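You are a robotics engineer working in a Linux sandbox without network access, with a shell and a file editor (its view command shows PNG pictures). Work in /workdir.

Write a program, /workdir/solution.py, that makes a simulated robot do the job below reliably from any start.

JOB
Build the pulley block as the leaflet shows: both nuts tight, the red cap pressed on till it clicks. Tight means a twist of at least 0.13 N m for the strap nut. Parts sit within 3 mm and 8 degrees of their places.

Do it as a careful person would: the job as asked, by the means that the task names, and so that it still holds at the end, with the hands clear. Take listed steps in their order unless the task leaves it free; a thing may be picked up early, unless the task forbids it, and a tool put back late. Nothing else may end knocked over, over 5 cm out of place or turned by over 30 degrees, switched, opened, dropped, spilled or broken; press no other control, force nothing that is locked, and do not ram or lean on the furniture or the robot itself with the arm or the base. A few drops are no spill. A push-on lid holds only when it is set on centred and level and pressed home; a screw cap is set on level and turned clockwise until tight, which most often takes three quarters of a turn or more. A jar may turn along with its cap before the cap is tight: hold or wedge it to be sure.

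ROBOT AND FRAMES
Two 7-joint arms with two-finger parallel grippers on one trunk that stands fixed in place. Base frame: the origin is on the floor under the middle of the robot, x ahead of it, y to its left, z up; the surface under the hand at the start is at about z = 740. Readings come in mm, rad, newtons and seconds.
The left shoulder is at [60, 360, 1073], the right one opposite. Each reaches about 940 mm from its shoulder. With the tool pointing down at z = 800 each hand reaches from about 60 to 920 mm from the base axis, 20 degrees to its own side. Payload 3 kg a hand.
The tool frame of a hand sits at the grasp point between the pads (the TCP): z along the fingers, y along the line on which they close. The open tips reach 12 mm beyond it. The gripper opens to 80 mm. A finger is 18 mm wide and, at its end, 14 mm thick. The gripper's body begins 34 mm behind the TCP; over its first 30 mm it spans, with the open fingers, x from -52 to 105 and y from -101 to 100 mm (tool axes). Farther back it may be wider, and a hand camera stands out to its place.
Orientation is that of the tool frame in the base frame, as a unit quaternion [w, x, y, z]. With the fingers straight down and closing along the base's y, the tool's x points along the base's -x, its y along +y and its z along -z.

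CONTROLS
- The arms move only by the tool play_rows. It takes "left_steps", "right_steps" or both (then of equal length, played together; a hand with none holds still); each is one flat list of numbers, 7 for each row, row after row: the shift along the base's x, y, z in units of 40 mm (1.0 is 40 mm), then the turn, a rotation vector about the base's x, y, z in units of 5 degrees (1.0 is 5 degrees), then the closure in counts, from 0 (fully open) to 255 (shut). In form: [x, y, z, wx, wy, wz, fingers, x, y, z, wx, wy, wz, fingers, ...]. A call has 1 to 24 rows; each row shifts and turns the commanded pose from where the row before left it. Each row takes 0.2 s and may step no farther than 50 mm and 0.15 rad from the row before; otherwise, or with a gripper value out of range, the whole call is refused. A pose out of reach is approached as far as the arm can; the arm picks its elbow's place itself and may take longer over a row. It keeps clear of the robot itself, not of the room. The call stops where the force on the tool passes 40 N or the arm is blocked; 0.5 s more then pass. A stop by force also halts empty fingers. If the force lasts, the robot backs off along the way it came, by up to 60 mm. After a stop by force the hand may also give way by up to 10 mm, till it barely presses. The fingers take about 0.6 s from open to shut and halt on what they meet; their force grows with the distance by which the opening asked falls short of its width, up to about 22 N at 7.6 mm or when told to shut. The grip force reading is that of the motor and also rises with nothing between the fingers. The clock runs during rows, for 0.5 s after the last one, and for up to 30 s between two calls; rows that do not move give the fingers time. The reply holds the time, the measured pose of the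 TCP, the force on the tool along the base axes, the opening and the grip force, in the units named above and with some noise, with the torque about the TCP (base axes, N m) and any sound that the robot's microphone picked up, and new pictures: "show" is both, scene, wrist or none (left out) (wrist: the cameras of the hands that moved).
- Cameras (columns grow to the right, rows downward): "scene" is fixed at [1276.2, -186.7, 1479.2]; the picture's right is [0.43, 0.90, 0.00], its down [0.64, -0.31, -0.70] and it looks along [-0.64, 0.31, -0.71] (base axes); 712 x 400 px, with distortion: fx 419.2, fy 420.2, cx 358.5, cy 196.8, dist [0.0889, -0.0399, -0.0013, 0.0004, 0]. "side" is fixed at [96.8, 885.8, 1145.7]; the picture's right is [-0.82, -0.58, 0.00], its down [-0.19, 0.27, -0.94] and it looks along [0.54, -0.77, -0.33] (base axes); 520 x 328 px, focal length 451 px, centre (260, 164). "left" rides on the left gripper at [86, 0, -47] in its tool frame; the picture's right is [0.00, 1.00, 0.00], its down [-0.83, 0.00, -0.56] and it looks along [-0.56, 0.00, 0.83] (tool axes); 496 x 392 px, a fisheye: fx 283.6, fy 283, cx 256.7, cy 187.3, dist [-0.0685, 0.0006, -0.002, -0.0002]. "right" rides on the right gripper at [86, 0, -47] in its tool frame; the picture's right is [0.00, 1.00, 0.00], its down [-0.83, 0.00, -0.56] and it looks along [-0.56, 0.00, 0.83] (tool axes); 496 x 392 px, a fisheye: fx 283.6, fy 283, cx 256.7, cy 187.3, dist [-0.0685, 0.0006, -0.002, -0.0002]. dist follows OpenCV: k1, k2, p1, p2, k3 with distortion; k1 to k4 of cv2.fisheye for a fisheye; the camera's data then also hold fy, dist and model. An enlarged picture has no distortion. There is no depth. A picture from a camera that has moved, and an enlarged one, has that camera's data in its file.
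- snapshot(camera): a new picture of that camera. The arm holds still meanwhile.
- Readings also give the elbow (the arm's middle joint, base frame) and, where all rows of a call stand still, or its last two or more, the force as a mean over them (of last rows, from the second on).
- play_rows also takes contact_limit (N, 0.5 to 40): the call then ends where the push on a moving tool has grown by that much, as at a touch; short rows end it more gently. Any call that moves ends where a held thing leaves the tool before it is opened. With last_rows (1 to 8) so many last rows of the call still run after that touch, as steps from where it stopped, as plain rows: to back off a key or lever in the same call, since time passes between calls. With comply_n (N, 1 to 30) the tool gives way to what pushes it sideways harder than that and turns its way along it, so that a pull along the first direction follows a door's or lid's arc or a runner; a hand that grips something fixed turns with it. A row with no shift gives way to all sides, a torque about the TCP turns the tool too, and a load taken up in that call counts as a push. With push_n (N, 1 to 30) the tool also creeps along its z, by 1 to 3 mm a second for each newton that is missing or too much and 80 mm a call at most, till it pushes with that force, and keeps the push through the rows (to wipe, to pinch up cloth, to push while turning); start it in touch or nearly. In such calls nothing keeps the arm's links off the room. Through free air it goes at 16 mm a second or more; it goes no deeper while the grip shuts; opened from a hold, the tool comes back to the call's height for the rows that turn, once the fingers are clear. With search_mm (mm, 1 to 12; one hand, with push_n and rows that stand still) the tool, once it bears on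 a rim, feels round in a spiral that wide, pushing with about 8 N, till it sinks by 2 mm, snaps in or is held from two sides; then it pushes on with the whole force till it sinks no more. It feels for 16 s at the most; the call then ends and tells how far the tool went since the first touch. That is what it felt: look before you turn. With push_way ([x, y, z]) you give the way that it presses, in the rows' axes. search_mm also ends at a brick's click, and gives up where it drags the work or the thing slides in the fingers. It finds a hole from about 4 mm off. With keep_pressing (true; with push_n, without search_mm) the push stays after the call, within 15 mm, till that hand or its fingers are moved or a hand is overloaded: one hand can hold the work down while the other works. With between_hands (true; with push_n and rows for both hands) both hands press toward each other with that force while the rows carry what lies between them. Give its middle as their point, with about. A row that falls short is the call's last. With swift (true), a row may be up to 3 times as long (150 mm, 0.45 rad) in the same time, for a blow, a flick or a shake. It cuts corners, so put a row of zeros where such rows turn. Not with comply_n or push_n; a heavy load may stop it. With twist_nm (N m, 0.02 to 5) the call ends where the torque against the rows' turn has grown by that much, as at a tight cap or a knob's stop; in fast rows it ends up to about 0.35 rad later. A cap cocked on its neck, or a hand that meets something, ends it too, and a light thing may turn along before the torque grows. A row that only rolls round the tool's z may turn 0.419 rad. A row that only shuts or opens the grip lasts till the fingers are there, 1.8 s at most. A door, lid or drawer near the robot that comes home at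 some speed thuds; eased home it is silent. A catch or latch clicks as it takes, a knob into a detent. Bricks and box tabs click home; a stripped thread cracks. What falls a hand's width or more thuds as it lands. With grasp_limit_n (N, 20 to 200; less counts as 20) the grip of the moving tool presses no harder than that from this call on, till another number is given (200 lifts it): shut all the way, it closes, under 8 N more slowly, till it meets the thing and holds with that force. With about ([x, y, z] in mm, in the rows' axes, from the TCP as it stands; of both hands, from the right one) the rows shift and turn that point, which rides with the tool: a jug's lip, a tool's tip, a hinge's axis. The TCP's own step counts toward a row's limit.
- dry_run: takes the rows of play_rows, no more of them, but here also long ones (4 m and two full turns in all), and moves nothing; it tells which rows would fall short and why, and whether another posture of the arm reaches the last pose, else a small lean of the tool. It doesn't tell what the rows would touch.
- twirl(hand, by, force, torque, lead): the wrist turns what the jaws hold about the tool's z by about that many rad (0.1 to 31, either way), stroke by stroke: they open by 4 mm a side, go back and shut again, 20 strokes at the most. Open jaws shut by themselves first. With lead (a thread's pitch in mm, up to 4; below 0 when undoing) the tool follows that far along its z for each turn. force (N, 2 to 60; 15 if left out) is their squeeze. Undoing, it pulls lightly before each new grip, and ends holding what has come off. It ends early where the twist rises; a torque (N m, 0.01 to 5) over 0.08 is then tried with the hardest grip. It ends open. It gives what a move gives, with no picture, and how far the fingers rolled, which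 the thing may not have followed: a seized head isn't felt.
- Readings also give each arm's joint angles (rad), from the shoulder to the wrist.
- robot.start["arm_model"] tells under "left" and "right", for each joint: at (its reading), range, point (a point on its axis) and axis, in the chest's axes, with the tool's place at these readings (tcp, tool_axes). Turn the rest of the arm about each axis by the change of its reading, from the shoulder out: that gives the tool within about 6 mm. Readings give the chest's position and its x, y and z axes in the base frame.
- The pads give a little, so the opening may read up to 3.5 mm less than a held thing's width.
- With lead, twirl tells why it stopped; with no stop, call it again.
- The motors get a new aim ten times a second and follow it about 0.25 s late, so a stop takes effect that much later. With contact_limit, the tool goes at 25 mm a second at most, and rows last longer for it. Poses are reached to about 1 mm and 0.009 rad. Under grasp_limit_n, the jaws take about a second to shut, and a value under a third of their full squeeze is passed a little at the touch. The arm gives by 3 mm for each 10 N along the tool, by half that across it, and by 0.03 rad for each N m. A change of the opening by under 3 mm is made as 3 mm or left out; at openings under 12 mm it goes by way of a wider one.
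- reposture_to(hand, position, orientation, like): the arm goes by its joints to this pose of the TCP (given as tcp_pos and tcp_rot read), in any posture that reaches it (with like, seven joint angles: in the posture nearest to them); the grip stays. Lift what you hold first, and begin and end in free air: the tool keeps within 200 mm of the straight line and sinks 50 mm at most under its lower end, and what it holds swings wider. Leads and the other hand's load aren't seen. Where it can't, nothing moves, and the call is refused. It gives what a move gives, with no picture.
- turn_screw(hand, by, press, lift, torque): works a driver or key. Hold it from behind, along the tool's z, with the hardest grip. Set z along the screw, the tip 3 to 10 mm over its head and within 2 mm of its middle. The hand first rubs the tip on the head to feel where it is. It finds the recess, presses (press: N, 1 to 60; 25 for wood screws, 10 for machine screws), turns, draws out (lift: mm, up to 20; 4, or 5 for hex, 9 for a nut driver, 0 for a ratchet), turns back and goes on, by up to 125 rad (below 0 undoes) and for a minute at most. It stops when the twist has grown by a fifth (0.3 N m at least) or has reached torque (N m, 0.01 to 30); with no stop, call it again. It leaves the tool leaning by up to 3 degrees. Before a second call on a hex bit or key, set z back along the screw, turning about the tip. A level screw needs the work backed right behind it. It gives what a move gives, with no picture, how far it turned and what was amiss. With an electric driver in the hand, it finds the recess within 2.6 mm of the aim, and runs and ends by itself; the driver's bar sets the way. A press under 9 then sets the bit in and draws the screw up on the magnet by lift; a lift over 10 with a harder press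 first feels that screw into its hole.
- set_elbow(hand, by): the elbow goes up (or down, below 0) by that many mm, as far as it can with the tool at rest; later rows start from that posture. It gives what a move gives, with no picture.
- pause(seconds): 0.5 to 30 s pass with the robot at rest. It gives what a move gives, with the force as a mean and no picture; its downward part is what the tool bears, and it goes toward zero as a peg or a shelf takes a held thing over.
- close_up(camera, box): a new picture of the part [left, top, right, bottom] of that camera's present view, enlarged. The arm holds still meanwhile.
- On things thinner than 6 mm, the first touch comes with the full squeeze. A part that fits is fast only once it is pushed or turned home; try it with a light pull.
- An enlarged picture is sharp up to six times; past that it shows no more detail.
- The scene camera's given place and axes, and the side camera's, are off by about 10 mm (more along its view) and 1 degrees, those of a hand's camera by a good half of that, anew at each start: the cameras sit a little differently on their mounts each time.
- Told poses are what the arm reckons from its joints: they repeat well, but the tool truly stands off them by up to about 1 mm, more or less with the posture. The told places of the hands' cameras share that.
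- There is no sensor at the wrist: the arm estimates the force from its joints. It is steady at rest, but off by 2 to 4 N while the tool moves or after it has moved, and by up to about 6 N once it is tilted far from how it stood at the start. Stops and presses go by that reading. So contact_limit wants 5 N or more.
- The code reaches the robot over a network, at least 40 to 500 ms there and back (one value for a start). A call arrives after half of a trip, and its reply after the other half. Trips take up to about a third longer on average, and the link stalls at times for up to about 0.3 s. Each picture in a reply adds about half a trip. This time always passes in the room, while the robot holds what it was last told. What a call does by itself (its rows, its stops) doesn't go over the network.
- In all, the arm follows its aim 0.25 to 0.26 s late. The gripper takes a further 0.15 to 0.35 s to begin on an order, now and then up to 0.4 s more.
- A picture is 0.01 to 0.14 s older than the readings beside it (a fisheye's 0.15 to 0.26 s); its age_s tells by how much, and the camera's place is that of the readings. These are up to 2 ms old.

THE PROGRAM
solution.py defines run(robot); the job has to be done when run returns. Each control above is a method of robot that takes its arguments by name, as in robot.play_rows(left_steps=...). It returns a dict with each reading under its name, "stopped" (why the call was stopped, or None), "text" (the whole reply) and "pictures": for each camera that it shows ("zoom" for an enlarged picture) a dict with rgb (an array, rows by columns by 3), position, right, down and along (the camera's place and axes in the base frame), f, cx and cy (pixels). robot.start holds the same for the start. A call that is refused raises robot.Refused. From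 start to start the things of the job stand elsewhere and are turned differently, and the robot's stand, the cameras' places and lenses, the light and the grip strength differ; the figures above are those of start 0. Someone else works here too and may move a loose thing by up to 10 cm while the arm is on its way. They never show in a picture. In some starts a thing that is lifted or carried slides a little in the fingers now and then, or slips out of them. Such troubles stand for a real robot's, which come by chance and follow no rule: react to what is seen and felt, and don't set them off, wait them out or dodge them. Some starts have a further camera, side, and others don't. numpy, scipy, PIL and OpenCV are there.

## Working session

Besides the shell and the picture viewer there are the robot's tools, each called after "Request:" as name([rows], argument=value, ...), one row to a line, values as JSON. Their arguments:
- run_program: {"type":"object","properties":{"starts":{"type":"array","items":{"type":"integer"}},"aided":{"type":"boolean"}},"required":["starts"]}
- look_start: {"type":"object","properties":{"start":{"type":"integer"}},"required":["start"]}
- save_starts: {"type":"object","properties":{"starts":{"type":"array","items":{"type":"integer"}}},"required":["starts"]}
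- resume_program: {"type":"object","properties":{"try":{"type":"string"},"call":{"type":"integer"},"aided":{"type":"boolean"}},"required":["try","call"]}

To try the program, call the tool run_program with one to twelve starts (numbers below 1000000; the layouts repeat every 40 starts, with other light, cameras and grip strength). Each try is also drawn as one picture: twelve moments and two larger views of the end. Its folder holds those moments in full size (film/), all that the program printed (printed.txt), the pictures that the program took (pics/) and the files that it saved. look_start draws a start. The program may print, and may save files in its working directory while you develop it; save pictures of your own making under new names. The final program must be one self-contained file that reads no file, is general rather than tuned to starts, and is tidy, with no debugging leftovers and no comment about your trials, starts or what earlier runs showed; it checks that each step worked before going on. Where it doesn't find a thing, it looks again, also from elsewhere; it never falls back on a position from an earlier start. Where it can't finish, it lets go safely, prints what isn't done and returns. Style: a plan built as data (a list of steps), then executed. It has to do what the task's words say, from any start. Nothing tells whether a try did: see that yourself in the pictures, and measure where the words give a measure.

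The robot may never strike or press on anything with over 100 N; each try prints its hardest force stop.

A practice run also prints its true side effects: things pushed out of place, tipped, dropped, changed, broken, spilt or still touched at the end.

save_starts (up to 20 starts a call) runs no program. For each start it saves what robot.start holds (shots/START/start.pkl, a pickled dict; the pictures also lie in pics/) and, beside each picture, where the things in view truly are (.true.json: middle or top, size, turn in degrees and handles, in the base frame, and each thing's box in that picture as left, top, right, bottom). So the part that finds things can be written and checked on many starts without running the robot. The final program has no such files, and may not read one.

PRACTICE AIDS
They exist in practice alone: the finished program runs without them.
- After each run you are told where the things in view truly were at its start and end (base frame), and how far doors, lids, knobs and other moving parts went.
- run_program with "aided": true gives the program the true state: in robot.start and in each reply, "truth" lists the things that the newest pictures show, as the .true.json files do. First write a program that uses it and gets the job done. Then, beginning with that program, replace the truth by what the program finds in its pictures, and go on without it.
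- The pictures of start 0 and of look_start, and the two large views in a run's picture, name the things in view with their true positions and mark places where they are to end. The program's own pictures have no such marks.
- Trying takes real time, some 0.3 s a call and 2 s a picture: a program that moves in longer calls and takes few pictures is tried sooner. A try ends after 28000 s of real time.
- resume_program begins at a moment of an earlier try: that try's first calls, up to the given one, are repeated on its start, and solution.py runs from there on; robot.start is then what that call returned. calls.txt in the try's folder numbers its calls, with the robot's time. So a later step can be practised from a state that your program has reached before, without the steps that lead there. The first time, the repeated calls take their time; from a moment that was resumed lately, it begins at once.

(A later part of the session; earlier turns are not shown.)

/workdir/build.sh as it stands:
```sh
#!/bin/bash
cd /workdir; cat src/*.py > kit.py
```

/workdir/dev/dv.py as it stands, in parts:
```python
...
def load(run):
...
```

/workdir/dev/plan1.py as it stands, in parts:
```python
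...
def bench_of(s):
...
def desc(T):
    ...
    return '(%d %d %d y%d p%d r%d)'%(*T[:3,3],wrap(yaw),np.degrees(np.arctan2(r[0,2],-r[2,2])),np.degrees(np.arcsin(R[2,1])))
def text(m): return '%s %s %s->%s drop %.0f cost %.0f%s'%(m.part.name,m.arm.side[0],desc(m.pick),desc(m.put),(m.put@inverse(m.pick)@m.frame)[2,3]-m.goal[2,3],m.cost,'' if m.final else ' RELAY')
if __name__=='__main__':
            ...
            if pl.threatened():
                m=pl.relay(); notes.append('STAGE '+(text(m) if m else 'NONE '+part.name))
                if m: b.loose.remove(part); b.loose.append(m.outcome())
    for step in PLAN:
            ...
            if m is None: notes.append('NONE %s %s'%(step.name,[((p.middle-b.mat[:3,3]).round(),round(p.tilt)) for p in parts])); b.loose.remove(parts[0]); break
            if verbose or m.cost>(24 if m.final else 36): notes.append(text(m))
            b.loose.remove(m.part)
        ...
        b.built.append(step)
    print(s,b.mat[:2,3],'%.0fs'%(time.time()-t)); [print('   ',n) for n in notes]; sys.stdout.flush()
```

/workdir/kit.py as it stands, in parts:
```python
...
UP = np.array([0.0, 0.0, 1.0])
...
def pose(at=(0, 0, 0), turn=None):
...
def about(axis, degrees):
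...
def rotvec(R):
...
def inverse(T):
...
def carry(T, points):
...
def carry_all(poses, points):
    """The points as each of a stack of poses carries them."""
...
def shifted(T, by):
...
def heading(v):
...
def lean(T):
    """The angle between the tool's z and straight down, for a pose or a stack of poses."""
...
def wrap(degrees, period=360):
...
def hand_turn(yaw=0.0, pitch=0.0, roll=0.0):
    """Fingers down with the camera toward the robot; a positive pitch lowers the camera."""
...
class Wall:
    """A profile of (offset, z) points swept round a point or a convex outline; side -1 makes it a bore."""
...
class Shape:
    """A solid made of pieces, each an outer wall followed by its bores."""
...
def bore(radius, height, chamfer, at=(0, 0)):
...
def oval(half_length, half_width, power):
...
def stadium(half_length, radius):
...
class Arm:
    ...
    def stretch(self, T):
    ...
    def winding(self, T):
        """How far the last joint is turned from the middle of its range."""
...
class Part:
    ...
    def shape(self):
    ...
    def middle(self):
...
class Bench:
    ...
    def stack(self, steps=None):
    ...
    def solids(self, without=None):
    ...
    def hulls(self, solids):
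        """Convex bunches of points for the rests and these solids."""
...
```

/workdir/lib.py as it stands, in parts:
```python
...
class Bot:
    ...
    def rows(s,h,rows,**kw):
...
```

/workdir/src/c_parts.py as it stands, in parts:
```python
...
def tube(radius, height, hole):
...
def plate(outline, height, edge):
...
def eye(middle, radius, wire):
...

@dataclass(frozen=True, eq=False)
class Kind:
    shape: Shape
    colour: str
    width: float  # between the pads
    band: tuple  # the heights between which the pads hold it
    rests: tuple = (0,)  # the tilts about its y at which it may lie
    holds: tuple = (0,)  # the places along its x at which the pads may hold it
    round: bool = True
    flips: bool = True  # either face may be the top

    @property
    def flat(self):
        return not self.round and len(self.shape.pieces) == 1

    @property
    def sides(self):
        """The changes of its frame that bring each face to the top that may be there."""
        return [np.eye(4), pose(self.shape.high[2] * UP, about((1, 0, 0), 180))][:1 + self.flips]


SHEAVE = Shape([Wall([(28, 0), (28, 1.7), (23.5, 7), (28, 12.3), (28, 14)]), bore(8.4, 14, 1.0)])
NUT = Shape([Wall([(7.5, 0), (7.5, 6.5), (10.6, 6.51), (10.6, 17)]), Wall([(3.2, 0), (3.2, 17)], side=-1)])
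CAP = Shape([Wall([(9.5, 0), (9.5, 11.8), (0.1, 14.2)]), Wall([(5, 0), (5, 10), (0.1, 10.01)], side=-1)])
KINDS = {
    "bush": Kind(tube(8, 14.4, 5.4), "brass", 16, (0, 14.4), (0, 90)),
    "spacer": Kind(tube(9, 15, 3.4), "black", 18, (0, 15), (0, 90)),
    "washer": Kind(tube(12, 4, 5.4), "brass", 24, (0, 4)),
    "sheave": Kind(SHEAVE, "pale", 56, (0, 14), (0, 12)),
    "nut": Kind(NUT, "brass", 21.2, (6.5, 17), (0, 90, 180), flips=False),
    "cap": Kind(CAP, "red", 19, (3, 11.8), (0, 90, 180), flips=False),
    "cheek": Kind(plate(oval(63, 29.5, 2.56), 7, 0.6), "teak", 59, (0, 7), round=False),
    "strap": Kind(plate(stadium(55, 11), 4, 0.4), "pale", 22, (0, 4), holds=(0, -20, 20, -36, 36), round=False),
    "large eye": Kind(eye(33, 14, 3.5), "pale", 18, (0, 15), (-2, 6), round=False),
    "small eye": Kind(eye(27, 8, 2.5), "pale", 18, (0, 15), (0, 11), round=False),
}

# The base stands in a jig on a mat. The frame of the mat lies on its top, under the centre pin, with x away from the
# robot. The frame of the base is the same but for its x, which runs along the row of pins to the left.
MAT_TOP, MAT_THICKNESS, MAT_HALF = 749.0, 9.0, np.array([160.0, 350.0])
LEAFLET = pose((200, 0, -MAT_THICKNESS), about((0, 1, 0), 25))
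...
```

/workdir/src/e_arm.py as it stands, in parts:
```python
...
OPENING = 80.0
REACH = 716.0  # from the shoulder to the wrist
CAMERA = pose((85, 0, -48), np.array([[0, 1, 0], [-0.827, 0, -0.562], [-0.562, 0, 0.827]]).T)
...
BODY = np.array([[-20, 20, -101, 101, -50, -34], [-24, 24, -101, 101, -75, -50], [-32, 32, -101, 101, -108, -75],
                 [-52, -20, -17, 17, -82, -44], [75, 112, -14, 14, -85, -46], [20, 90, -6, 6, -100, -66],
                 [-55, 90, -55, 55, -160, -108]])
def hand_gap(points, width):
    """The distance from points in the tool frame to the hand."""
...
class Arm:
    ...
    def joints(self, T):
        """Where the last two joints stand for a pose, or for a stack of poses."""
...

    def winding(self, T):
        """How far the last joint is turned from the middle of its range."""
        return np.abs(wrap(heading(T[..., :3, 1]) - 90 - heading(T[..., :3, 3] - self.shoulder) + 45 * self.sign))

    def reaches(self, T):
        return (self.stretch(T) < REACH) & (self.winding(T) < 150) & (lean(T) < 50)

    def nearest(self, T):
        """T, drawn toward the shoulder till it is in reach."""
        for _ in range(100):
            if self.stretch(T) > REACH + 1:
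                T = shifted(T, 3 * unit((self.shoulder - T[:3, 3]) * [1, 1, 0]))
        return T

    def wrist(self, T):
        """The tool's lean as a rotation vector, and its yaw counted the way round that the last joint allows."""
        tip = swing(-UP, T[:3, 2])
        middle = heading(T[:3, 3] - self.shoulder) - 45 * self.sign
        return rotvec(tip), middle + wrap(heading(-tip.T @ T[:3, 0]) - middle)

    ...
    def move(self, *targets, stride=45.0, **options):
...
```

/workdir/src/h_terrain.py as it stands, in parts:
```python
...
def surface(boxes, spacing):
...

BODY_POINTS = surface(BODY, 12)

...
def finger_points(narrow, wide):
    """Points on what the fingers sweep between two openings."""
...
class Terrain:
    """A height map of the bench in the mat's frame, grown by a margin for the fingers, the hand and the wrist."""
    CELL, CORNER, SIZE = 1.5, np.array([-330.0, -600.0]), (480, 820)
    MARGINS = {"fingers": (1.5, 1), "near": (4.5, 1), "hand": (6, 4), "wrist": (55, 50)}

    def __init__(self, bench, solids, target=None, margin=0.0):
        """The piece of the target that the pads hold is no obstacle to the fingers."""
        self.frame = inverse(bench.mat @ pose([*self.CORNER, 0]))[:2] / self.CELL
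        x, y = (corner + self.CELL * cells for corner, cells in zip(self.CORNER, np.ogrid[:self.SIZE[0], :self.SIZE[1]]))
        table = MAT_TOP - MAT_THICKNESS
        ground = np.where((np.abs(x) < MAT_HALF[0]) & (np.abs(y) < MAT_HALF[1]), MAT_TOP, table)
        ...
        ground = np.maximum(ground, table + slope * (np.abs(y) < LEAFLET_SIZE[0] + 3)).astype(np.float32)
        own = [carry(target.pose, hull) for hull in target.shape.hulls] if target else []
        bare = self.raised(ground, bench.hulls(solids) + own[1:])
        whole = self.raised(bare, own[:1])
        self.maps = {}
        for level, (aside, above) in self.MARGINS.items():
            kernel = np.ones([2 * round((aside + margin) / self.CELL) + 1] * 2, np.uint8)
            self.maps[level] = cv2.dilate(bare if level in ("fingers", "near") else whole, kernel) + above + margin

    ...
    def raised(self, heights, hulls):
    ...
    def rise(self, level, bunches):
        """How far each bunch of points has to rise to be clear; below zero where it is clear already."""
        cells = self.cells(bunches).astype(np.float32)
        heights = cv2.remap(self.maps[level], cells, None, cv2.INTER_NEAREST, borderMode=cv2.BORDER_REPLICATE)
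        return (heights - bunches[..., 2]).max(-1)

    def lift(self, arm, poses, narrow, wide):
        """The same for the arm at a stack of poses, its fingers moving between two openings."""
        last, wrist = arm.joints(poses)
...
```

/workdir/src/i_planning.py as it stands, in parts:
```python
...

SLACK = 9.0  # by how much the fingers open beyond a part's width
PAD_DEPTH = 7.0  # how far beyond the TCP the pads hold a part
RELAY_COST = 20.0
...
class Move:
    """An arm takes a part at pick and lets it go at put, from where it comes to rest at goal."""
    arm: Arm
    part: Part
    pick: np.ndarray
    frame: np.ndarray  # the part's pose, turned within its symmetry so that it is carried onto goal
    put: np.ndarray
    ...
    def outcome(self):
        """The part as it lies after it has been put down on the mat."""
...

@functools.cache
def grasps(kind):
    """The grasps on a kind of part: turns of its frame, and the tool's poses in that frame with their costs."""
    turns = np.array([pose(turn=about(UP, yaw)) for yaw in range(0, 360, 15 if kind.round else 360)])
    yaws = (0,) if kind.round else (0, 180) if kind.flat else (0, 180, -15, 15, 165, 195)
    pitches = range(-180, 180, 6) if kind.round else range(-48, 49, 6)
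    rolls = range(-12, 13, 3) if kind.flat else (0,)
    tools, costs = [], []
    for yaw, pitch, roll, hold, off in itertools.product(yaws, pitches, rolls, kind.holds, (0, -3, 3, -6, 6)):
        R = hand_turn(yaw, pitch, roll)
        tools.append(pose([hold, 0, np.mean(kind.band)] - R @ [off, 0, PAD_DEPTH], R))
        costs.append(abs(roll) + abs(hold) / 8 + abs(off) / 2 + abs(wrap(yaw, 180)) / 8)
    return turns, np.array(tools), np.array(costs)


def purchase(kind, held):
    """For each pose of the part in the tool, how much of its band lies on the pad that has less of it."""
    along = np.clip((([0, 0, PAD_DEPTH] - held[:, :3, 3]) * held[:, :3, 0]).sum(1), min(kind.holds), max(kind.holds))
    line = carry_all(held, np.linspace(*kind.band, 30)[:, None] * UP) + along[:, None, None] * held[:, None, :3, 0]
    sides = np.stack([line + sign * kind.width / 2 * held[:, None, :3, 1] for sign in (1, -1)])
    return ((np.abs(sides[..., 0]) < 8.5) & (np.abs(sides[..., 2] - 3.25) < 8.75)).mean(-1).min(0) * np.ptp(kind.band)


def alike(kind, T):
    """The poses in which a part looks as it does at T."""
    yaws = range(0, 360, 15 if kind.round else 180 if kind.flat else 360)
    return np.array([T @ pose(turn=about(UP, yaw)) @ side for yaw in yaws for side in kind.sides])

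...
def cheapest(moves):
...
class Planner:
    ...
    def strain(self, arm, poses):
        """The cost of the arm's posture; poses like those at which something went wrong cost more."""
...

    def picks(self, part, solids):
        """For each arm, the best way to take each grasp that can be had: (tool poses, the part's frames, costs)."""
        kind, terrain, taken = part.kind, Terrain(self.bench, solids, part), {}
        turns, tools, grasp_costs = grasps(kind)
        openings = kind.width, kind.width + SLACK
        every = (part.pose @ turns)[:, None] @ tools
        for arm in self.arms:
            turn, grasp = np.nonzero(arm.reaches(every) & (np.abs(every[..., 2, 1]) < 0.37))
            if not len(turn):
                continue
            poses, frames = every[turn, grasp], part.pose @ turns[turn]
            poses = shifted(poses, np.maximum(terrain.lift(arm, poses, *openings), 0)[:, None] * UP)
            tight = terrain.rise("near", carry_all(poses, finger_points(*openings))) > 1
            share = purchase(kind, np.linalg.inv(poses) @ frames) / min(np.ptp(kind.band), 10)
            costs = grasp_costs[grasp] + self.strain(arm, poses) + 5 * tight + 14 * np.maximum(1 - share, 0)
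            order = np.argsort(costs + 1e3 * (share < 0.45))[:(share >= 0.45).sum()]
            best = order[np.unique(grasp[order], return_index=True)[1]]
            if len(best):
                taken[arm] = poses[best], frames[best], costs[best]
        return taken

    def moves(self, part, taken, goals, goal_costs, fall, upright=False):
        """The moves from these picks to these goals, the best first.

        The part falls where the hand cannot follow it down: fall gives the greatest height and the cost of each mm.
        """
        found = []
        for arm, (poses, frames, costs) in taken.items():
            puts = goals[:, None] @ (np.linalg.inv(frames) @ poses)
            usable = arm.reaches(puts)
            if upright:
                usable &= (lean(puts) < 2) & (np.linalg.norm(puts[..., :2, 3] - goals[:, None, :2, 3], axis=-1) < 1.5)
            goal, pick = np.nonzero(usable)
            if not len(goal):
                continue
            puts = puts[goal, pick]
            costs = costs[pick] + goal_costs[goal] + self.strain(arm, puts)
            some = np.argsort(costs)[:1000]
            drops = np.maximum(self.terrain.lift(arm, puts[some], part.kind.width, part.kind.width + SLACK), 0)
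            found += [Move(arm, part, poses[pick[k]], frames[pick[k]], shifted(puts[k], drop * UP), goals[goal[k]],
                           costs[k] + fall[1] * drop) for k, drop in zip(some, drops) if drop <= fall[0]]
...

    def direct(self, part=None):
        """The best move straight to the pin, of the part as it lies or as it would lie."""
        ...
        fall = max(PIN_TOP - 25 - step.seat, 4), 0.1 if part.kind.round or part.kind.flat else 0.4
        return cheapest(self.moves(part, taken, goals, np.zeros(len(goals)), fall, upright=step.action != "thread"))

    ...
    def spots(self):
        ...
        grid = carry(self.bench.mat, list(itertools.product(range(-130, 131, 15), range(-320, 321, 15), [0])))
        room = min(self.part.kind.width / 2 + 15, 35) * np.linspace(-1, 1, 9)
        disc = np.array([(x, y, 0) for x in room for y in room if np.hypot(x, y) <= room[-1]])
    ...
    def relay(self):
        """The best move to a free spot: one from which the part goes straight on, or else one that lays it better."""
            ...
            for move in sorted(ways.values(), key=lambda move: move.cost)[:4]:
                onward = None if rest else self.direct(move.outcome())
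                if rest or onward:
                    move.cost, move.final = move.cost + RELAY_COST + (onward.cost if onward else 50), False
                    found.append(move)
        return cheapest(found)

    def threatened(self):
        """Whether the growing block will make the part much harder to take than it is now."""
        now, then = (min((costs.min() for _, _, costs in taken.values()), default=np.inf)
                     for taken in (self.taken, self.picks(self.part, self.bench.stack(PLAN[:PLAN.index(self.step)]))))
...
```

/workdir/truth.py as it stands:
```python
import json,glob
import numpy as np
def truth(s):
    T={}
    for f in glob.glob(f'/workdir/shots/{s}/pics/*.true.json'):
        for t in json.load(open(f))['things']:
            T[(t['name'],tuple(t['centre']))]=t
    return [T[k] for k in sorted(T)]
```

```bash
cd /workdir; ./py - <<'E'
p='/workdir/src/c_parts.py'; s=open(p).read()
a=s.index('@dataclass(frozen=True, eq=False)\nclass Kind'); b=s.index('# The base stands in a jig')
s=s[:a]+'''@dataclass(frozen=True, eq=False)
class Grip:
    """A way to hold a part: the pads close to width along the y of frame, on a band that runs along its z."""
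    width: float
    band: float
    frame: np.ndarray
    cost: float = 0.0
    aside: float = 0.0  # a hand that stands off the middle by this much draws the part over as it shuts

    @property
    def opening(self):
        return min(self.width + 9 + 2 * abs(self.aside), 80)


def round_grips(width, low, high):
    return [Grip(width, high - low, pose((low + high) / 2 * UP))]


def lying_grips(width, length):
    """By the ends, or from rim to rim."""
    grips = []
    for skew, cost in ((90, 8), (45, 14), (-45, 14)):
        turn = about((0, 1, 0), -90) @ about(UP, skew)
        grips.append(Grip(abs(turn[1, 1]) * width + abs(turn[2, 1]) * length, 10, pose(length / 2 * UP, turn), cost))
    return grips


def plate_grips(width, height, places, asides):
    return [Grip(width, height, pose((x, 0, height / 2)), abs(x) / 10 + 8 * bool(aside) + abs(aside) / 3, aside)
            for x in sorted({*places, *np.negative(places)}) for aside in sorted({*asides, *np.negative(asides)})]


def eye_grips(middle, radius):
    """By the boss, by the ring, or from end to end."""
    return [*(Grip(18, 15, pose((0, 0, 7.5), about(UP, yaw)), abs(yaw) / 10) for yaw in range(-45, 46, 15)),
            Grip(2 * radius, 5, pose((middle, 0, 7.5)), 14),
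            Grip(middle + radius + 9, 5, pose(((middle + radius - 9) / 2, 0, 7.5), about(UP, 90)), 14)]


@dataclass(frozen=True, eq=False)
class Kind:
    shape: Shape
    colour: str
    grips: list
    rests: tuple = (0,)  # the tilts about its y at which it may lie
    round: bool = True
    flips: bool = True  # either face may be the top

    @property
    def flat(self):
        return not self.round and len(self.shape.pieces) == 1

    @property
    def sides(self):
        """The changes of its frame that bring each face to the top that may be there."""
        return [np.eye(4), pose(self.shape.high[2] * UP, about((1, 0, 0), 180))][:1 + self.flips]


SHEAVE = Shape([Wall([(28, 0), (28, 1.7), (23.5, 7), (28, 12.3), (28, 14)]), bore(8.4, 14, 1.0)])
NUT = Shape([Wall([(7.5, 0), (7.5, 6.5), (10.6, 6.51), (10.6, 17)]), Wall([(3.2, 0), (3.2, 17)], side=-1)])
CAP = Shape([Wall([(9.5, 0), (9.5, 11.8), (0.1, 14.2)]), Wall([(5, 0), (5, 10), (0.1, 10.01)], side=-1)])
CHEEK, STRAP = plate(oval(63, 29.5, 2.56), 7, 0.6), plate(stadium(55, 11), 4, 0.4)
KINDS = {
    "bush": Kind(tube(8, 14.4, 5.4), "brass", round_grips(16, 0, 14.4) + lying_grips(16, 14.4), (0, 90)),
    "spacer": Kind(tube(9, 15, 3.4), "black", round_grips(18, 0, 15) + lying_grips(18, 15), (0, 90)),
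    "washer": Kind(tube(12, 4, 5.4), "brass", round_grips(24, 0, 4)),
    "sheave": Kind(SHEAVE, "pale", round_grips(56, 0, 14), (0, 12)),
    "nut": Kind(NUT, "brass", round_grips(21.2, 6.5, 17) + lying_grips(20, 17), (0, 90, 180), flips=False),
    "cap": Kind(CAP, "red", round_grips(19, 3, 11.8) + lying_grips(19, 14), (0, 90, 180), flips=False),
    "cheek": Kind(CHEEK, "teak", plate_grips(59, 7, (0, 22), (0, 6)), round=False),
    "strap": Kind(STRAP, "pale", plate_grips(22, 4, (0, 20, 34, 42), (0, 12, 24)), round=False),
    "large eye": Kind(eye(33, 14, 3.5), "pale", eye_grips(33, 17.5), (-2, 6), round=False),
    "small eye": Kind(eye(27, 8, 2.5), "pale", eye_grips(27, 10.5), (0, 11), round=False),
}

'''+s[b:]
open(p,'w').write(s)

p='/workdir/src/h_terrain.py'; s=open(p).read()
s=s.replace('surface(BODY, 12)','surface(BODY, 11)')
s=s.replace('''    MARGINS = {"fingers": (1.5, 1), "near": (4.5, 1), "hand": (6, 4), "wrist": (55, 50)}''','''    MARGINS = {"fingers": (1.5, 1), "near fingers": (4.5, 0), "hand": (3, 3), "near hand": (9, 7), "wrist": (55, 50)}''')
s=s.replace('''        """The piece of the target that the pads hold is no obstacle to the fingers."""''','''        """The target is no obstacle to the fingers."""''')
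s=s.replace('''        own = [carry(target.pose, hull) for hull in target.shape.hulls] if target else []
        bare = self.raised(ground, bench.hulls(solids) + own[1:])
        whole = self.raised(bare, own[:1])
''','''        bare = self.raised(ground, bench.hulls(solids))
        whole = self.raised(bare, [carry(target.pose, hull) for hull in target.shape.hulls]) if target else bare
''')
s=s.replace('bare if level in ("fingers", "near") else whole','bare if "fingers" in level else whole')
s=s[:s.index('    def lift(')]+'''    def lift(self, arm, poses, narrow, wide, near=""):
        """The same for the arm at a stack of poses, its fingers moving between two openings."""
        last, wrist = arm.joints(poses)
        links = np.stack([last] + [wrist + share * (arm.shoulder - wrist) for share in (0, 0.12, 0.24)], 1)
        return np.max([self.rise(near + "fingers", carry_all(poses, finger_points(narrow, wide))),
                       self.rise(near + "hand", carry_all(poses, BODY_POINTS)), self.rise("wrist", links)], 0)
'''
open(p,'w').write(s)

p='/workdir/src/i_planning.py'; s=open(p).read()
s=s.replace("SLACK = 9.0  # by how much the fingers open beyond a part's width\n","")
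s=s.replace("    part: Part\n    pick","    part: Part\n    grip: Grip\n    pick")
a=s.index('@functools.cache\ndef grasps'); b=s.index('def alike')
s=s[:a]+'''@functools.cache
def grasps(kind, grip):
    """The tool's poses in a part's frame for one of its grips, and their costs."""
    pitches = range(-180, 180, 6) if kind.round and grip is kind.grips[0] else range(-48, 49, 6)
    rolls = range(-9, 10, 3) if kind.flat else (0,)
    tools, costs = [], []
    for yaw, pitch, roll, off in itertools.product((0, 180)[:2 - (len(pitches) > 20)], pitches, rolls, (0, -3, 3, -6, 6)):
        R = hand_turn(yaw, pitch, roll)
        tool = grip.frame @ pose(R @ [-off, 0, -PAD_DEPTH], R)
        if len(kind.shape.pieces) > 1:
            skin = carry(inverse(tool), kind.shape.skin)
            if hand_gap(skin, grip.width).min() < -0.8 or hand_gap(skin, grip.opening).min() < 2:
                continue
        tools.append(tool)
        costs.append(grip.cost + abs(roll) + abs(off) / 2)
    return np.reshape(tools, (-1, 4, 4)), np.array(costs)


def purchase(grip, held):
    """For each pose of the part in the tool, how well the pad that has less of the band holds it; 1 is enough."""
    lines = np.array([(0, y, z) for y in (-0.5, 0.5) for z in np.linspace(-0.5, 0.5, 30)]) * [0, grip.width, grip.band]
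    points = carry_all(held @ grip.frame, lines)
    on_pad = (np.abs(points[..., 0]) < 8.5) & (np.abs(points[..., 2] - 3.25) < 8.75)
    return on_pad.reshape(-1, 2, 30).mean(2).min(1) * max(grip.band / 10, 1)


'''+s[b:]
a=s.index('    def picks('); b=s.index('    def direct(')
s=s[:a]+'''    def picks(self, part, solids):
        """The best way to take each grasp that can be had, as rows of arm, grip, tool poses, frames and costs."""
        kind, terrain, taken, least = part.kind, Terrain(self.bench, solids, part), [], np.inf
        turned = part.pose @ np.array([pose(turn=about(UP, yaw)) for yaw in range(0, 360, 15 if kind.round else 360)])
        for grip, arm in itertools.product(sorted(kind.grips, key=lambda grip: grip.cost), self.arms):
            if grip.cost > least + 3:
                break
            tools, costs = grasps(kind, grip)
            frames = turned @ pose(grip.aside * grip.frame[:3, 1])
            every = frames[:, None] @ tools
            turn, grasp = np.nonzero(arm.reaches(every))
            poses, frames = every[turn, grasp], frames[turn]
            poses = shifted(poses, np.maximum(terrain.lift(arm, poses, grip.width, grip.opening), 0)[:, None] * UP)
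            share = purchase(grip, np.linalg.inv(poses) @ frames)
            poses, frames, grasp, share = (column[share > 0.45] for column in (poses, frames, grasp, share))
            if len(poses):
                tight = terrain.lift(arm, poses, grip.width, grip.opening, "near ") > 0.5
                costs = costs[grasp] + self.strain(arm, poses) + 5 * tight + 14 * np.maximum(1 - share, 0)
                order = np.argsort(costs)
                best = order[np.unique(grasp[order], return_index=True)[1]]
                taken.append((arm, grip, poses[best], frames[best], costs[best]))
                least = min(least, costs.min())
        return taken

    def moves(self, part, taken, goals, goal_costs, fall, most_lean=50):
        """The moves from these picks to these goals, the best first.

        The part falls where the hand cannot follow it down: fall gives the greatest height and the cost of each mm.
        """
        found = []
        for arm, grip, poses, frames, costs in taken:
            puts = goals[:, None] @ (np.linalg.inv(frames) @ poses)
            centred = np.linalg.norm(puts[..., :2, 3] - goals[:, None, :2, 3], axis=-1) < 1.5
            goal, pick = np.nonzero(arm.reaches(puts) & (lean(puts) < most_lean) & (centred | (most_lean > 5)))
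            puts = puts[goal, pick]
            costs = costs[pick] + goal_costs[goal] + self.strain(arm, puts)
            some = np.argsort(costs)[:800]
            drops = np.maximum(self.terrain.lift(arm, puts[some], grip.width, grip.width + 9), 0)
            found += [Move(arm, part, grip, poses[pick[k]], frames[pick[k]], shifted(puts[k], drop * UP), goals[goal[k]],
                           costs[k] + fall[1] * drop) for k, drop in zip(some, drops) if drop <= fall[0]]
        return sorted(found, key=lambda move: move.cost)

'''+s[b:]
s=s.replace('''fall, upright=step.action != "thread"))''','''fall, 37 if step.action == "thread" else 2))''')
s=s.replace("min(self.part.kind.width / 2 + 15, 35)","min(self.part.shape.high[1] + 15, 35)")
s=s.replace('''                onward = None if rest else self.direct(move.outcome())
                if rest or onward:
                    move.cost, move.final = move.cost + RELAY_COST + (onward.cost if onward else 50), False
                    found.append(move)
        return cheapest(found)
''','''                move.cost, move.final = move.cost + RELAY_COST + self.onward(move.outcome()), False
                found += [move] if np.isfinite(move.cost) else []
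        return cheapest(found)

    def onward(self, part):
        """The cost of going on with a part that would lie like this; a lying one wants a grasp from over its top."""
        if part.tilt < 45:
            return getattr(self.direct(part), "cost", np.inf)
        found = [np.inf]
        for _, grip, poses, frames, costs in self.picks(part, self.solids):
            over = -(poses[:, :3, 2] * frames[:, :3, 2]).sum(1)
            found += list(costs[(np.abs(over) if part.kind.flips else over) > 0.6] + RELAY_COST)
        return min(found)
''')
s=s.replace("min((costs.min() for _, _, costs in taken.values()), default=np.inf)","min((row[-1].min() for row in taken), default=np.inf)")
open(p,'w').write(s)
p='/workdir/src/e_arm.py'; s=open(p).read()
s=s.replace("& (lean(T) < 50)","& (lean(T) < 50) & (np.abs(T[..., 2, 1]) < 0.37)").replace("REACH = 716.0","REACH = 717.0")
open(p,'w').write(s)
p='/workdir/src/h_terrain.py'; s=open(p).read()
s=s.replace('''        cells = self.cells(bunches).astype(np.float32)
''','''        if not len(bunches):
            return np.zeros(0)
        cells = self.cells(bunches).astype(np.float32)
''')
open(p,'w').write(s)
p='/workdir/dev/plan1.py'; s=open(p).read()
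s=s.replace("m.cost,'' if m.final else ' RELAY')","m.cost,('' if m.final else ' RELAY')+(' grip w%.0f c%.0f a%.0f'%(m.grip.width,m.grip.cost,m.grip.aside) if m.grip.cost>4.5 else ''))")
s=s.replace("m=pl.relay(); notes.append('STAGE '+(text(m) if m else 'NONE '+part.name))","m=pl.relay()\n                if verbose or not m or part.name!='strap' or m.cost>42: notes.append('STAGE '+(text(m) if m else 'NONE '+part.name))")
s=s.replace("(24 if m.final else 36)","(24 if m.final else 45)").replace("print(s,b.mat[:2,3],'%.0fs'%(time.time()-t)); [print('   ',n) for n in notes]","[print(s,'%.0fs'%(time.time()-t),n) for n in notes]")
open(p,'w').write(s)
E
./build.sh; (./py dev/plan1.py $(seq 0 19) > /tmp/p1.txt 2>&1 &  ./py dev/plan1.py $(seq 20 39) > /tmp/p2.txt 2>&1; wait); cat /tmp/p1.txt /tmp/p2.txt
```

```text
1 24s cap l (838 25 756 y1 p20 r0)->(595 110 765 y-135 p11 r0) drop 0 cost 66 RELAY
1 24s cap l (591 106 764 y-135 p-43 r0)->(546 188 765 y-45 p32 r0) drop 0 cost 45 RELAY
4 20s STAGE NONE strap
4 20s NONE strap [(array([110.,   0.,  10.]), 0)]
4 20s nut r (888 -114 762 y2 p24 r14)->(582 145 772 y135 p17 r0) drop 0 cost 70 RELAY
6 20s STAGE strap l (825 67 772 y-89 p24 r0)->(585 212 764 y-90 p24 r0) drop 1 cost 46 RELAY
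8 30s cap r (790 -112 757 y6 p14 r0)->(513 -133 766 y135 p5 r0) drop 0 cost 63 RELAY
9 21s small eye r (826 -148 768 y33 p8 r8)->(660 39 813 y-135 p0 r0) drop 15 cost 24
10 23s STAGE strap l (825 117 770 y-89 p6 r0)->(608 50 763 y-120 p6 r0) drop 1 cost 43 RELAY
11 17s cheek r (863 -190 768 y90 p6 r-6)->(764 77 830 y90 p6 r-6) drop 0 cost 31 grip w59 c12 a-6
11 17s NONE strap [(array([110.,   0.,  10.]), 0)]
12 22s STAGE strap l (825 67 772 y-89 p24 r0)->(598 94 764 y-15 p23 r0) drop 1 cost 48 RELAY
12 22s NONE nut [(array([171.,  15.,   2.]), 91)]
13 21s STAGE strap l (825 67 772 y-89 p24 r0)->(613 -10 764 y-15 p23 r0) drop 1 cost 50 RELAY
15 22s STAGE strap r (825 -67 772 y90 p24 r0)->(606 110 764 y-60 p24 r0) drop 1 cost 51 RELAY
26 30s spacer l (474 425 759 y0 p0 r-15)->(499 119 768 y-45 p0 r0) drop -0 cost 51 RELAY
30 26s STAGE strap l (825 67 772 y-89 p24 r0)->(587 -12 764 y45 p23 r0) drop 1 cost 51 RELAY
30 26s STAGE nut l (781 86 768 y-148 p0 r-3)->(585 -120 767 y-90 p0 r0) drop 0 cost 23 RELAY
31 28s nut r (840 -237 757 y0 p5 r0)->(578 -133 766 y135 p6 r0) drop 0 cost 52 RELAY
32 21s STAGE strap l (825 67 772 y-89 p24 r0)->(587 27 764 y-45 p24 r0) drop 1 cost 49 RELAY
32 21s small eye l (638 63 767 y41 p19 r7)->(711 90 812 y-135 p12 r0) drop 14 cost 25
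32 21s spacer l (724 418 759 y-1 p0 r-14)->(599 104 768 y-45 p0 r0) drop -0 cost 51 RELAY
32 21s spacer l (815 422 759 y-6 p0 r-14)->(599 104 768 y-45 p0 r0) drop -0 cost 51 RELAY
33 27s spacer l (598 366 759 y1 p0 r-14)->(544 159 768 y-45 p0 r0) drop -0 cost 51 RELAY
35 16s STAGE strap r (825 -67 772 y90 p24 r0)->(630 92 766 y90 p24 r0) drop 2 cost 48 RELAY
36 18s large eye l (823 133 767 y-1 p0 r-6)->(665 35 831 y179 p0 r0) drop 30 cost 38 grip w60 c14 a0
36 18s spacer l (535 461 759 y-10 p0 r-15)->(549 154 768 y-45 p0 r0) drop 0 cost 51 RELAY
38 11s STAGE NONE strap
38 11s NONE strap [(array([110.,   0.,  10.]), 0)]
```

```bash
cd /workdir; cat > /tmp/d.py <<'E'
from plan1 import *
for s,name in((4,'strap'),(11,'strap'),(12,'nut')):
    b=bench_of(s); part=max([p for p in b.loose if p.name==name],key=lambda p:p.middle[0]); kind=part.kind; print(s,part.middle,part.pose[:3,2])
    terrain=Terrain(b,b.solids(part),part); rows=[]
    turned = part.pose @ np.array([pose(turn=about(UP, yaw)) for yaw in range(0, 360, 15 if kind.round else 360)])
    for grip in kind.grips:
      for arm in arms:
        tools,costs=grasps(kind,grip); frames=turned@pose(grip.aside*grip.frame[:3,1]); every=frames[:,None]@tools
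        t,g=np.nonzero((arm.stretch(every)<735)&(lean(every)<52)&(np.abs(every[...,2,1])<.5))
        if not len(t): continue
        P=every[t,g]; f=terrain.rise('fingers',carry_all(P,finger_points(grip.width,grip.opening))); h=terrain.rise('hand',carry_all(P,BODY_POINTS)); L=terrain.lift(arm,P,grip.width,grip.opening)
        Q=shifted(P,np.maximum(L,0)[:,None]*UP); sh=purchase(grip,np.linalg.inv(Q)@frames[t]); st=arm.stretch(Q)
        for k in range(len(P)): rows.append((max(st[k]-717,0)/3+max(0,.45-sh[k])*5+max(L[k]-2,0)/2,arm.side[0],desc(P[k]),'w%.0f a%.0f st %.0f wind %.0f f %.1f h %.1f L %.1f sh %.2f'%(grip.width,grip.aside,st[k],arm.winding(Q[k]),f[k],h[k],L[k],sh[k])))
    for r in sorted(rows)[:10]: print('  %.1f'%r[0],*r[1:])
E
./py /tmp/d.py
```

```text
4 [825.    0.  759.5] [0. 0. 1.]
  0.0 l (801 43 768 y90 p-48 r6) w22 a-24 st 706 wind 158 f 1.7 h 1.4 L 1.7 sh 0.63
  0.0 l (812 43 768 y90 p-48 r-3) w22 a-12 st 698 wind 158 f -1.7 h 1.4 L 1.4 sh 0.83
  0.0 l (812 44 766 y90 p-42 r-3) w22 a-12 st 698 wind 158 f 0.4 h -3.7 L 0.4 sh 1.00
  0.0 l (813 43 768 y90 p-48 r0) w22 a-12 st 704 wind 158 f -3.9 h 0.6 L 0.6 sh 1.00
  0.0 l (813 43 768 y90 p-48 r3) w22 a-12 st 711 wind 158 f -1.7 h 0.6 L 0.6 sh 1.00
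  0.0 l (813 44 766 y90 p-42 r0) w22 a-12 st 705 wind 158 f -1.8 h -4.6 L -1.8 sh 1.00
  0.0 l (813 44 766 y90 p-42 r3) w22 a-12 st 712 wind 158 f 0.4 h -5.1 L 0.4 sh 1.00
  0.0 l (813 46 764 y90 p-42 r0) w22 a-12 st 705 wind 158 f 0.2 h -9.7 L 0.2 sh 1.00
  0.0 l (813 47 764 y90 p-48 r0) w22 a-12 st 705 wind 158 f 0.5 h -1.3 L 0.5 sh 1.00
  0.0 l (813 48 763 y90 p-36 r0) w22 a-12 st 705 wind 157 f 1.6 h -8.4 L 1.6 sh 1.00
11 [875.  100.  759.5] [0. 0. 1.]
  1.3 l (862 144 766 y90 p-42 r-6) w22 a-12 st 720 wind 150 f 2.6 h 0.0 L 2.6 sh 1.00
  1.4 l (861 144 766 y90 p-42 r-9) w22 a-12 st 713 wind 150 f 4.7 h -0.8 L 4.7 sh 0.60
  2.3 l (862 146 764 y90 p-42 r-6) w22 a-12 st 720 wind 150 f 4.6 h -5.1 L 4.6 sh 0.73
  2.8 l (861 145 766 y90 p-48 r-8) w22 a-12 st 716 wind 150 f 4.8 h 6.5 L 6.5 sh 0.33
  3.1 l (873 144 766 y90 p-42 r-9) w22 a0 st 725 wind 150 f 2.8 h 0.5 L 2.8 sh 1.00
  3.1 l (862 148 763 y90 p-36 r-6) w22 a-12 st 718 wind 150 f 5.9 h -6.6 L 5.9 sh 0.30
  3.4 l (861 143 768 y90 p-48 r-8) w22 a-12 st 716 wind 150 f 2.6 h 4.3 L 4.3 sh 0.00
  3.5 l (862 144 766 y90 p-42 r-3) w22 a-12 st 728 wind 150 f 0.4 h 0.9 L 0.9 sh 1.00
  3.7 l (862 146 764 y90 p-42 r-3) w22 a-12 st 727 wind 150 f 2.4 h -4.2 L 2.4 sh 1.00
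  3.9 l (862 148 763 y90 p-36 r-3) w22 a-12 st 726 wind 150 f 3.8 h -7.5 L 3.8 sh 0.93
12 [885.57  64.51 750.71] [ 1.    0.   -0.02]
  2.4 l (882 64 755 y-179 p-28 r0) w21 a0 st 724 wind 115 f 0.5 h -4.4 L 0.5 sh 1.05
  2.7 l (885 66 756 y-179 p-29 r14) w21 a0 st 716 wind 115 f 6.4 h 4.4 L 6.8 sh 0.39
  3.0 l (885 64 756 y-179 p-28 r0) w21 a0 st 726 wind 115 f -0.9 h 0.6 L 0.6 sh 1.05
  3.8 l (888 64 758 y-179 p-28 r0) w21 a0 st 728 wind 115 f -2.4 h 2.3 L 2.3 sh 1.02
  4.6 l (880 64 753 y-179 p-28 r0) w21 a0 st 721 wind 115 f 7.1 h -3.2 L 7.1 sh 0.28
  4.7 l (886 66 756 y0 p23 r-14) w21 a0 st 725 wind 65 f 5.8 h -0.9 L 5.8 sh 0.49
  5.0 l (888 66 757 y0 p23 r-14) w21 a0 st 728 wind 65 f 4.7 h -2.0 L 4.7 sh 0.56
  5.2 l (891 66 759 y0 p23 r-14) w21 a0 st 730 wind 65 f 3.6 h -3.1 L 3.6 sh 0.56
  5.4 l (889 64 759 y-179 p-34 r0) w21 a0 st 719 wind 115 f -3.8 h -2.0 L 6.8 sh 0.00
  5.5 l (887 64 758 y-179 p-34 r0) w21 a0 st 717 wind 115 f -2.1 h -0.3 L 8.4 sh 0.00
```

```bash
cd /workdir; cat > /tmp/d.py <<'E'
from dv import *
S=pickle.load(open('/workdir/shots/0/start.pkl','rb'))
for s in('left','right'):
    m=S['arm_model'][s]; print(s,np.round(m['at'],2),np.round(m['range'],2).tolist()); print(np.round(m['point']).tolist()); print(np.round(m['axis'],2).tolist())
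print([k for k in S])
E
./py /tmp/d.py; cat dev/reach.py; cat runs/017_start0/solution.py | head -40
```

```text
left [ 0.03 -0.26 -0.    2.55  0.    0.85  0.02] [[-2.86, 2.86], [-1.73, 1.73], [-2.86, 2.86], [0.1, 3.04], [-2.86, 2.86], [-0.58, 3.12], [-3.65, 2.08]]
[[60.0, 360.0, 0.0], [60.0, 360.0, 0.0], [-23.0, 362.0, 305.0], [57.0, 360.0, 327.0], [401.0, 353.0, 137.0], [401.0, 353.0, 137.0], [489.0, 351.0, 30.0]]
[[0.0, 0.0, -1.0], [0.03, 1.0, 0.0], [0.26, -0.01, -0.97], [0.02, 1.0, -0.0], [-0.76, 0.02, 0.66], [0.02, 1.0, -0.0], [-0.0, 0.0, 1.0]]
right [ 0.36  0.02  0.08  2.22 -0.    0.91  0.44] [[-2.86, 2.86], [-1.73, 1.73], [-2.86, 2.86], [0.1, 3.04], [-2.86, 2.86], [-0.58, 3.12], [-3.65, 2.08]]
[[60.0, -360.0, 0.0], [60.0, -360.0, 0.0], [65.0, -358.0, 316.0], [140.0, -323.0, 314.0], [459.0, -172.0, 142.0], [459.0, -172.0, 142.0], [539.0, -135.0, 35.0]]
[[0.0, 0.0, 1.0], [-0.36, 0.93, 0.0], [0.02, 0.01, 1.0], [-0.43, 0.9, 0.0], [0.71, 0.34, -0.62], [-0.43, 0.9, -0.0], [0.0, -0.0, -1.0]]
['stopped', 'text', 'time_s', 'left_tcp_pos', 'left_tcp_rot', 'left_force', 'left_moment', 'left_width', 'left_grip_force', 'left_joint angles', 'left_elbow', 'right_tcp_pos', 'right_tcp_rot', 'right_force', 'right_moment', 'right_width', 'right_grip_force', 'right_joint angles', 'right_elbow', 'chest position', 'chest axes', 'pictures', 'arm_model']
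from dv import *
import re,collections
D=pickle.load(open('runs/012_start0/dry.pkl','rb'))
rows=[]
for side,T,n,text in D:
    sg=1 if side=='left' else -1; S=np.array([60,360*sg,1073.])
    q=carry(inverse(T),S)-[0,0,-207]
    perp=np.hypot(q[0],q[1]); W=np.hypot(perp-88,q[2]); roll=wrap(sg*np.degrees(np.arctan2(q[1],q[0]))+45)
    ok='every' in text; why=re.findall(r'row \d+: ([a-z 0-9]+)',text); first=re.findall(r'short: rows? (\d+)',text)
    rows.append((ok,W,roll,np.degrees(np.arctan2(-q[2],perp-88)),why[:1],first,n,side,text))
ok=np.array([r[0] for r in rows]); W=np.array([r[1] for r in rows]); Q=np.array([r[2] for r in rows])
for lo in range(700,740,4):
    k=(W>=lo)&(W<lo+4)&(abs(Q)<140); print(lo,k.sum(),ok[k].sum())
for lo in range(130,181,10):
    k=(W<712)&(abs(Q)>=lo)&(abs(Q)<lo+10); print('q',lo,k.sum(),ok[k].sum())
for r in rows:
    if not r[0] and r[1]<714: print('%.0f %.0f %.0f'%r[1:4],r[4:8],r[8][-110:])
import sys; sys.path[:0]=['/workdir','/workdir/dev']
from xp import *
def run(robot):
    x=X(robot); L,R=x.L,x.R; L.opening=32
    def shot():
        x.ims.append(cv2.resize(L.look(L.tool[:3,3]-[0,0,15],20).rgb[::-1,::-1].copy(),(320,320)))
        print([t for t in x.link.readings.get('truth',[]) if 'nut' in t['name']])
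    try:
        shot(); L.grip(0); x.say(L,'grip')
        for i in range(40):
            T=L.aim@pose((0,0,0),about(UP,2 if i<20 else 5)); r=L.play([T,T,T]); print('%.1f %.1f'%(heading(-L.aim[:3,0]),heading(-L.tool[:3,0])),L.tool[:3,3],L.reading('moment')[2],L.reading('force'),r.get('heard'))
            if i in(10,19,39): shot()
    finally: x.save()
```

```bash
cd /workdir; ./py dev/reach.py | cut -c1-220 | head -50; cat runs/012_start0/solution.py | head -30
```

```text
700 7 7
704 7 7
708 7 7
712 9 9
716 10 10
720 7 6
724 8 0
728 9 0
732 6 0
736 11 0
q 130 26 26
q 140 30 30
q 150 29 29
q 160 27 27
q 170 9 9
q 180 0 0
import sys; sys.path[:0]=['/workdir','/workdir/dev']
from xp import *
def run(robot):
    x=X(robot); L,R=x.L,x.R; rng=np.random.default_rng(0); out=[]
    x.park(R); x.park(L)
    for a in (L,R):
        for i in range(350):
            az=np.radians(rng.uniform(-50,10))*a.sign; d=rng.uniform(740,880) if i%2 else rng.uniform(380,780)
            P=a.shoulder*[1,1,0]+[d*np.cos(az),d*np.sin(az),rng.uniform(755,900)]
            yaw=np.degrees(az)+a.sign*rng.uniform(-215,125); pitch=rng.uniform(-48,30)*(i%3>0); roll=rng.uniform(-15,15)*(i%4==0)
            T=pose(P,about(UP,yaw)@hand_turn(0,pitch,roll))
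            mid=pose(a.shoulder*[1,1,0]+[min(d,680)*np.cos(az),min(d,680)*np.sin(az),920],T[:3,:3])
            ps=a.between(a.aim,mid,120,15)+a.between(mid,T,60,15)
            r=robot.dry_run(**a.steps(a.aim,ps)); out.append((a.side,T,len(ps),r['text']))
    pickle.dump(out,open('dry.pkl','wb'))
    g=pose([825,143,836],hand_turn(90,-35))
    for T in (pose([825,130,880],hand_turn(-90)),g,shifted(g,[0,0,-20]),shifted(g,[-100,0,60]),shifted(g,[0,0,-20])):
        r=L.move(T); x.say(L,'go'); print({k:v for k,v in r.items() if not any(k.endswith(e) for e in('pos','rot','force','moment','width','elbow','text','pictures','position','axes')) and not k.startswith('right')})
```

```bash
cd /workdir; ./py - <<'E'
p='/workdir/src/e_arm.py'; s=open(p).read()
a=s.index('    def winding('); b=s.index('    def nearest(')
s=s[:a]+'''    def winding(self, T):
        """How far the last joint is turned from the middle of its range."""
        return wrap(heading(np.einsum("...ji,...j->...i", T[..., :3, :3], self.shoulder - T[..., :3, 3])) + 45 * self.sign)

    def reaches(self, T):
        level = np.abs(T[..., 2, 1]) < 0.37
        return (self.stretch(T) < REACH) & (np.abs(self.winding(T)) < 165) & (lean(T) < 50) & level

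'''+s[b:]
s=s.replace("middle = heading(T[:3, 3] - self.shoulder) - 45 * self.sign\n        return rotvec(tip), middle + wrap(heading(-tip.T @ T[:3, 0]) - middle)",
 "near = heading(T[:3, 3] - self.shoulder) - 45 * self.sign + self.winding(T)\n        return rotvec(tip), near + wrap(heading(-tip.T @ T[:3, 0]) - near)")
s=s.replace("REACH = 717.0","REACH = 718.0")
open(p,'w').write(s)
p='/workdir/src/c_parts.py'; s=open(p).read()
a=s.index('def round_grips'); b=s.index('def plate_grips')
s=s[:a]+'''def round_grips(width, low, high, length=None):
    """Across the bore; a part of this length may lie on its side, and be held by its ends or from rim to rim."""
    grips = [Grip(width, high - low, pose((low + high) / 2 * UP), abs(aside) * 0.6, aside)
             for aside in ((0, -14, 14, -24, 24) if length else (0,))]
    for skew, cost in ((90, 8), (45, 14), (-45, 14)) if length else ():
        turn = about((0, 1, 0), -90) @ about(UP, skew)
        grips.append(Grip(abs(turn[1, 1]) * width + abs(turn[2, 1]) * length, 10, pose(length / 2 * UP, turn), cost))
    return grips


'''+s[b:]
s=s.replace("round_grips(16, 0, 14.4) + lying_grips(16, 14.4)","round_grips(16, 0, 14.4, 14.4)").replace("round_grips(18, 0, 15) + lying_grips(18, 15)","round_grips(18, 0, 15, 15)")
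s=s.replace("round_grips(21.2, 6.5, 17) + lying_grips(20, 17)","round_grips(21.2, 6.5, 17, 17)").replace("round_grips(19, 3, 11.8) + lying_grips(19, 14)","round_grips(19, 3, 11.8, 14)")
open(p,'w').write(s)
p='/workdir/src/i_planning.py'; s=open(p).read()
s=s.replace("    pitches = range(-180, 180, 6) if kind.round and grip is kind.grips[0] else range(-48, 49, 6)\n","    yaws, pitches = ((0,), range(-180, 180, 6)) if kind.round and grip.frame[2, 2] > 0.9 else ((0, 180), range(-48, 49, 6))\n")
s=s.replace("itertools.product((0, 180)[:2 - (len(pitches) > 20)], pitches,","itertools.product(yaws, pitches,")
open(p,'w').write(s)
E
./build.sh; cat > /tmp/d2.py <<'E'
from plan1 import *
for a in arms:
    for y in(-90,0,90): T=pose((600,360*a.sign,900),hand_turn(y)); print(a.side,y,a.winding(T),a.wrist(T)[1])
E
./py /tmp/d2.py; (./py dev/plan1.py 4 11 12 38 6 13 > /tmp/p1.txt 2>&1 &  ./py dev/plan1.py -v 0 > /tmp/p2.txt 2>&1; wait); cat /tmp/p1.txt /tmp/p2.txt
```

```text
left -90 -44.997453728386176 -89.99999999999999
left 0 45.002546271613824 1.4210854715202004e-14
left 90 135.00254627161382 89.99999999999999
right -90 -134.99745236976077 -90.0
right 0 -44.997452369760765 0.0
right 90 45.002547630239235 90.0
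4 38s STAGE strap r (801 -45 773 y-89 p-48 r0)->(568 -48 765 y135 p-48 r0) drop 0 cost 87 RELAY grip w22 c20 a-24
4 38s NONE nut [(array([ 173., -113.,    2.]), 90)]
11 15s STAGE NONE strap
11 15s cheek r (863 -190 768 y90 p6 r-6)->(764 77 830 y90 p6 r-6) drop 0 cost 31 grip w59 c12 a-6
11 15s NONE strap [(array([110.,   0.,  10.]), 0)]
12 27s STAGE strap l (825 67 772 y-89 p24 r0)->(598 94 764 y-15 p23 r0) drop 1 cost 48 RELAY
12 27s nut l (882 88 755 y-179 p-28 r0)->(601 103 765 y-45 p-22 r0) drop 0 cost 88 RELAY grip w21 c14 a-24
38 17s STAGE strap r (801 -45 773 y-89 p-48 r0)->(586 171 767 y165 p-48 r0) drop 2 cost 82 RELAY grip w22 c20 a-24
6 24s STAGE strap l (825 67 772 y-89 p24 r0)->(585 212 764 y-90 p24 r0) drop 1 cost 47 RELAY
13 23s STAGE strap l (825 67 772 y-89 p24 r0)->(613 -10 764 y-15 p23 r0) drop 1 cost 50 RELAY
0 35s STAGE strap l (825 134 769 y-89 p6 r0)->(595 -70 762 y0 p6 r0) drop 2 cost 40 RELAY
0 35s bush l (556 257 763 y-59 p0 r0)->(715 100 813 y-60 p0 r0) drop 39 cost 4
0 35s sheave l (735 376 763 y-45 p0 r0)->(715 100 813 y-60 p0 r0) drop 40 cost 4
0 35s spacer l (616 342 763 y-45 p6 r0)->(714 144 795 y-45 p6 r0) drop 22 cost 3
0 35s spacer l (611 390 763 y-45 p-6 r0)->(715 55 795 y-45 p-6 r0) drop 22 cost 3
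0 35s cheek l (610 -168 767 y-89 p0 r0)->(715 100 813 y-90 p0 r0) drop 28 cost 3
0 35s bush l (626 260 763 y-59 p0 r0)->(714 100 813 y-60 p0 r0) drop 17 cost 2
0 35s sheave l (597 465 760 y-49 p3 r-9)->(715 99 813 y-75 p-6 r0) drop 17 cost 2
0 35s small eye l (635 130 766 y5 p6 r1)->(715 143 812 y-90 p-6 r0) drop 16 cost 8
0 35s large eye r (621 68 765 y11 p7 r0)->(715 56 812 y90 p0 r0) drop 16 cost 8
0 35s cheek r (715 -169 767 y90 p12 r0)->(715 98 811 y90 p12 r0) drop 5 cost 2
0 35s bush l (849 266 763 y-30 p6 r0)->(714 100 817 y-75 p6 r0) drop 0 cost 1
0 35s sheave l (749 487 754 y-105 p0 r0)->(713 102 817 y-60 p0 r0) drop 0 cost 3
0 35s spacer l (775 303 763 y-45 p0 r0)->(715 143 818 y-75 p0 r0) drop 0 cost 0
0 35s spacer l (697 470 755 y-93 p-36 r0)->(582 39 765 y-60 p33 r0) drop 0 cost 37 RELAY
0 35s spacer r (585 35 763 y59 p0 r0)->(714 55 818 y75 p0 r0) drop 0 cost 0
0 35s cheek r (820 -169 767 y90 p12 r0)->(715 98 831 y90 p12 r0) drop 2 cost 3
0 35s strap l (630 -70 762 y0 p0 r0)->(715 100 838 y-90 p0 r0) drop 0 cost 5
0 35s nut r (887 -189 758 y0 p21 r0)->(614 -86 768 y59 p17 r0) drop 0 cost 27 RELAY
0 35s nut l (615 -85 767 y-90 p0 r0)->(715 144 848 y-60 p0 r0) drop 0 cost 0
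0 35s nut l (777 136 768 y-135 p20 r-2)->(614 -84 769 y-75 p11 r0) drop -0 cost 34 RELAY
0 35s nut r (615 -85 767 y75 p0 r0)->(714 56 848 y75 p0 r0) drop 0 cost 0
0 35s washer l (566 144 762 y-74 p0 r0)->(714 99 842 y-60 p0 r0) drop -0 cost 4
0 35s cap r (859 -72 764 y29 p17 r0)->(614 -86 765 y60 p11 r0) drop 0 cost 27 RELAY
0 35s cap l (615 -85 763 y-90 p0 r0)->(715 100 848 y-60 p0 r0) drop 0 cost 0
```

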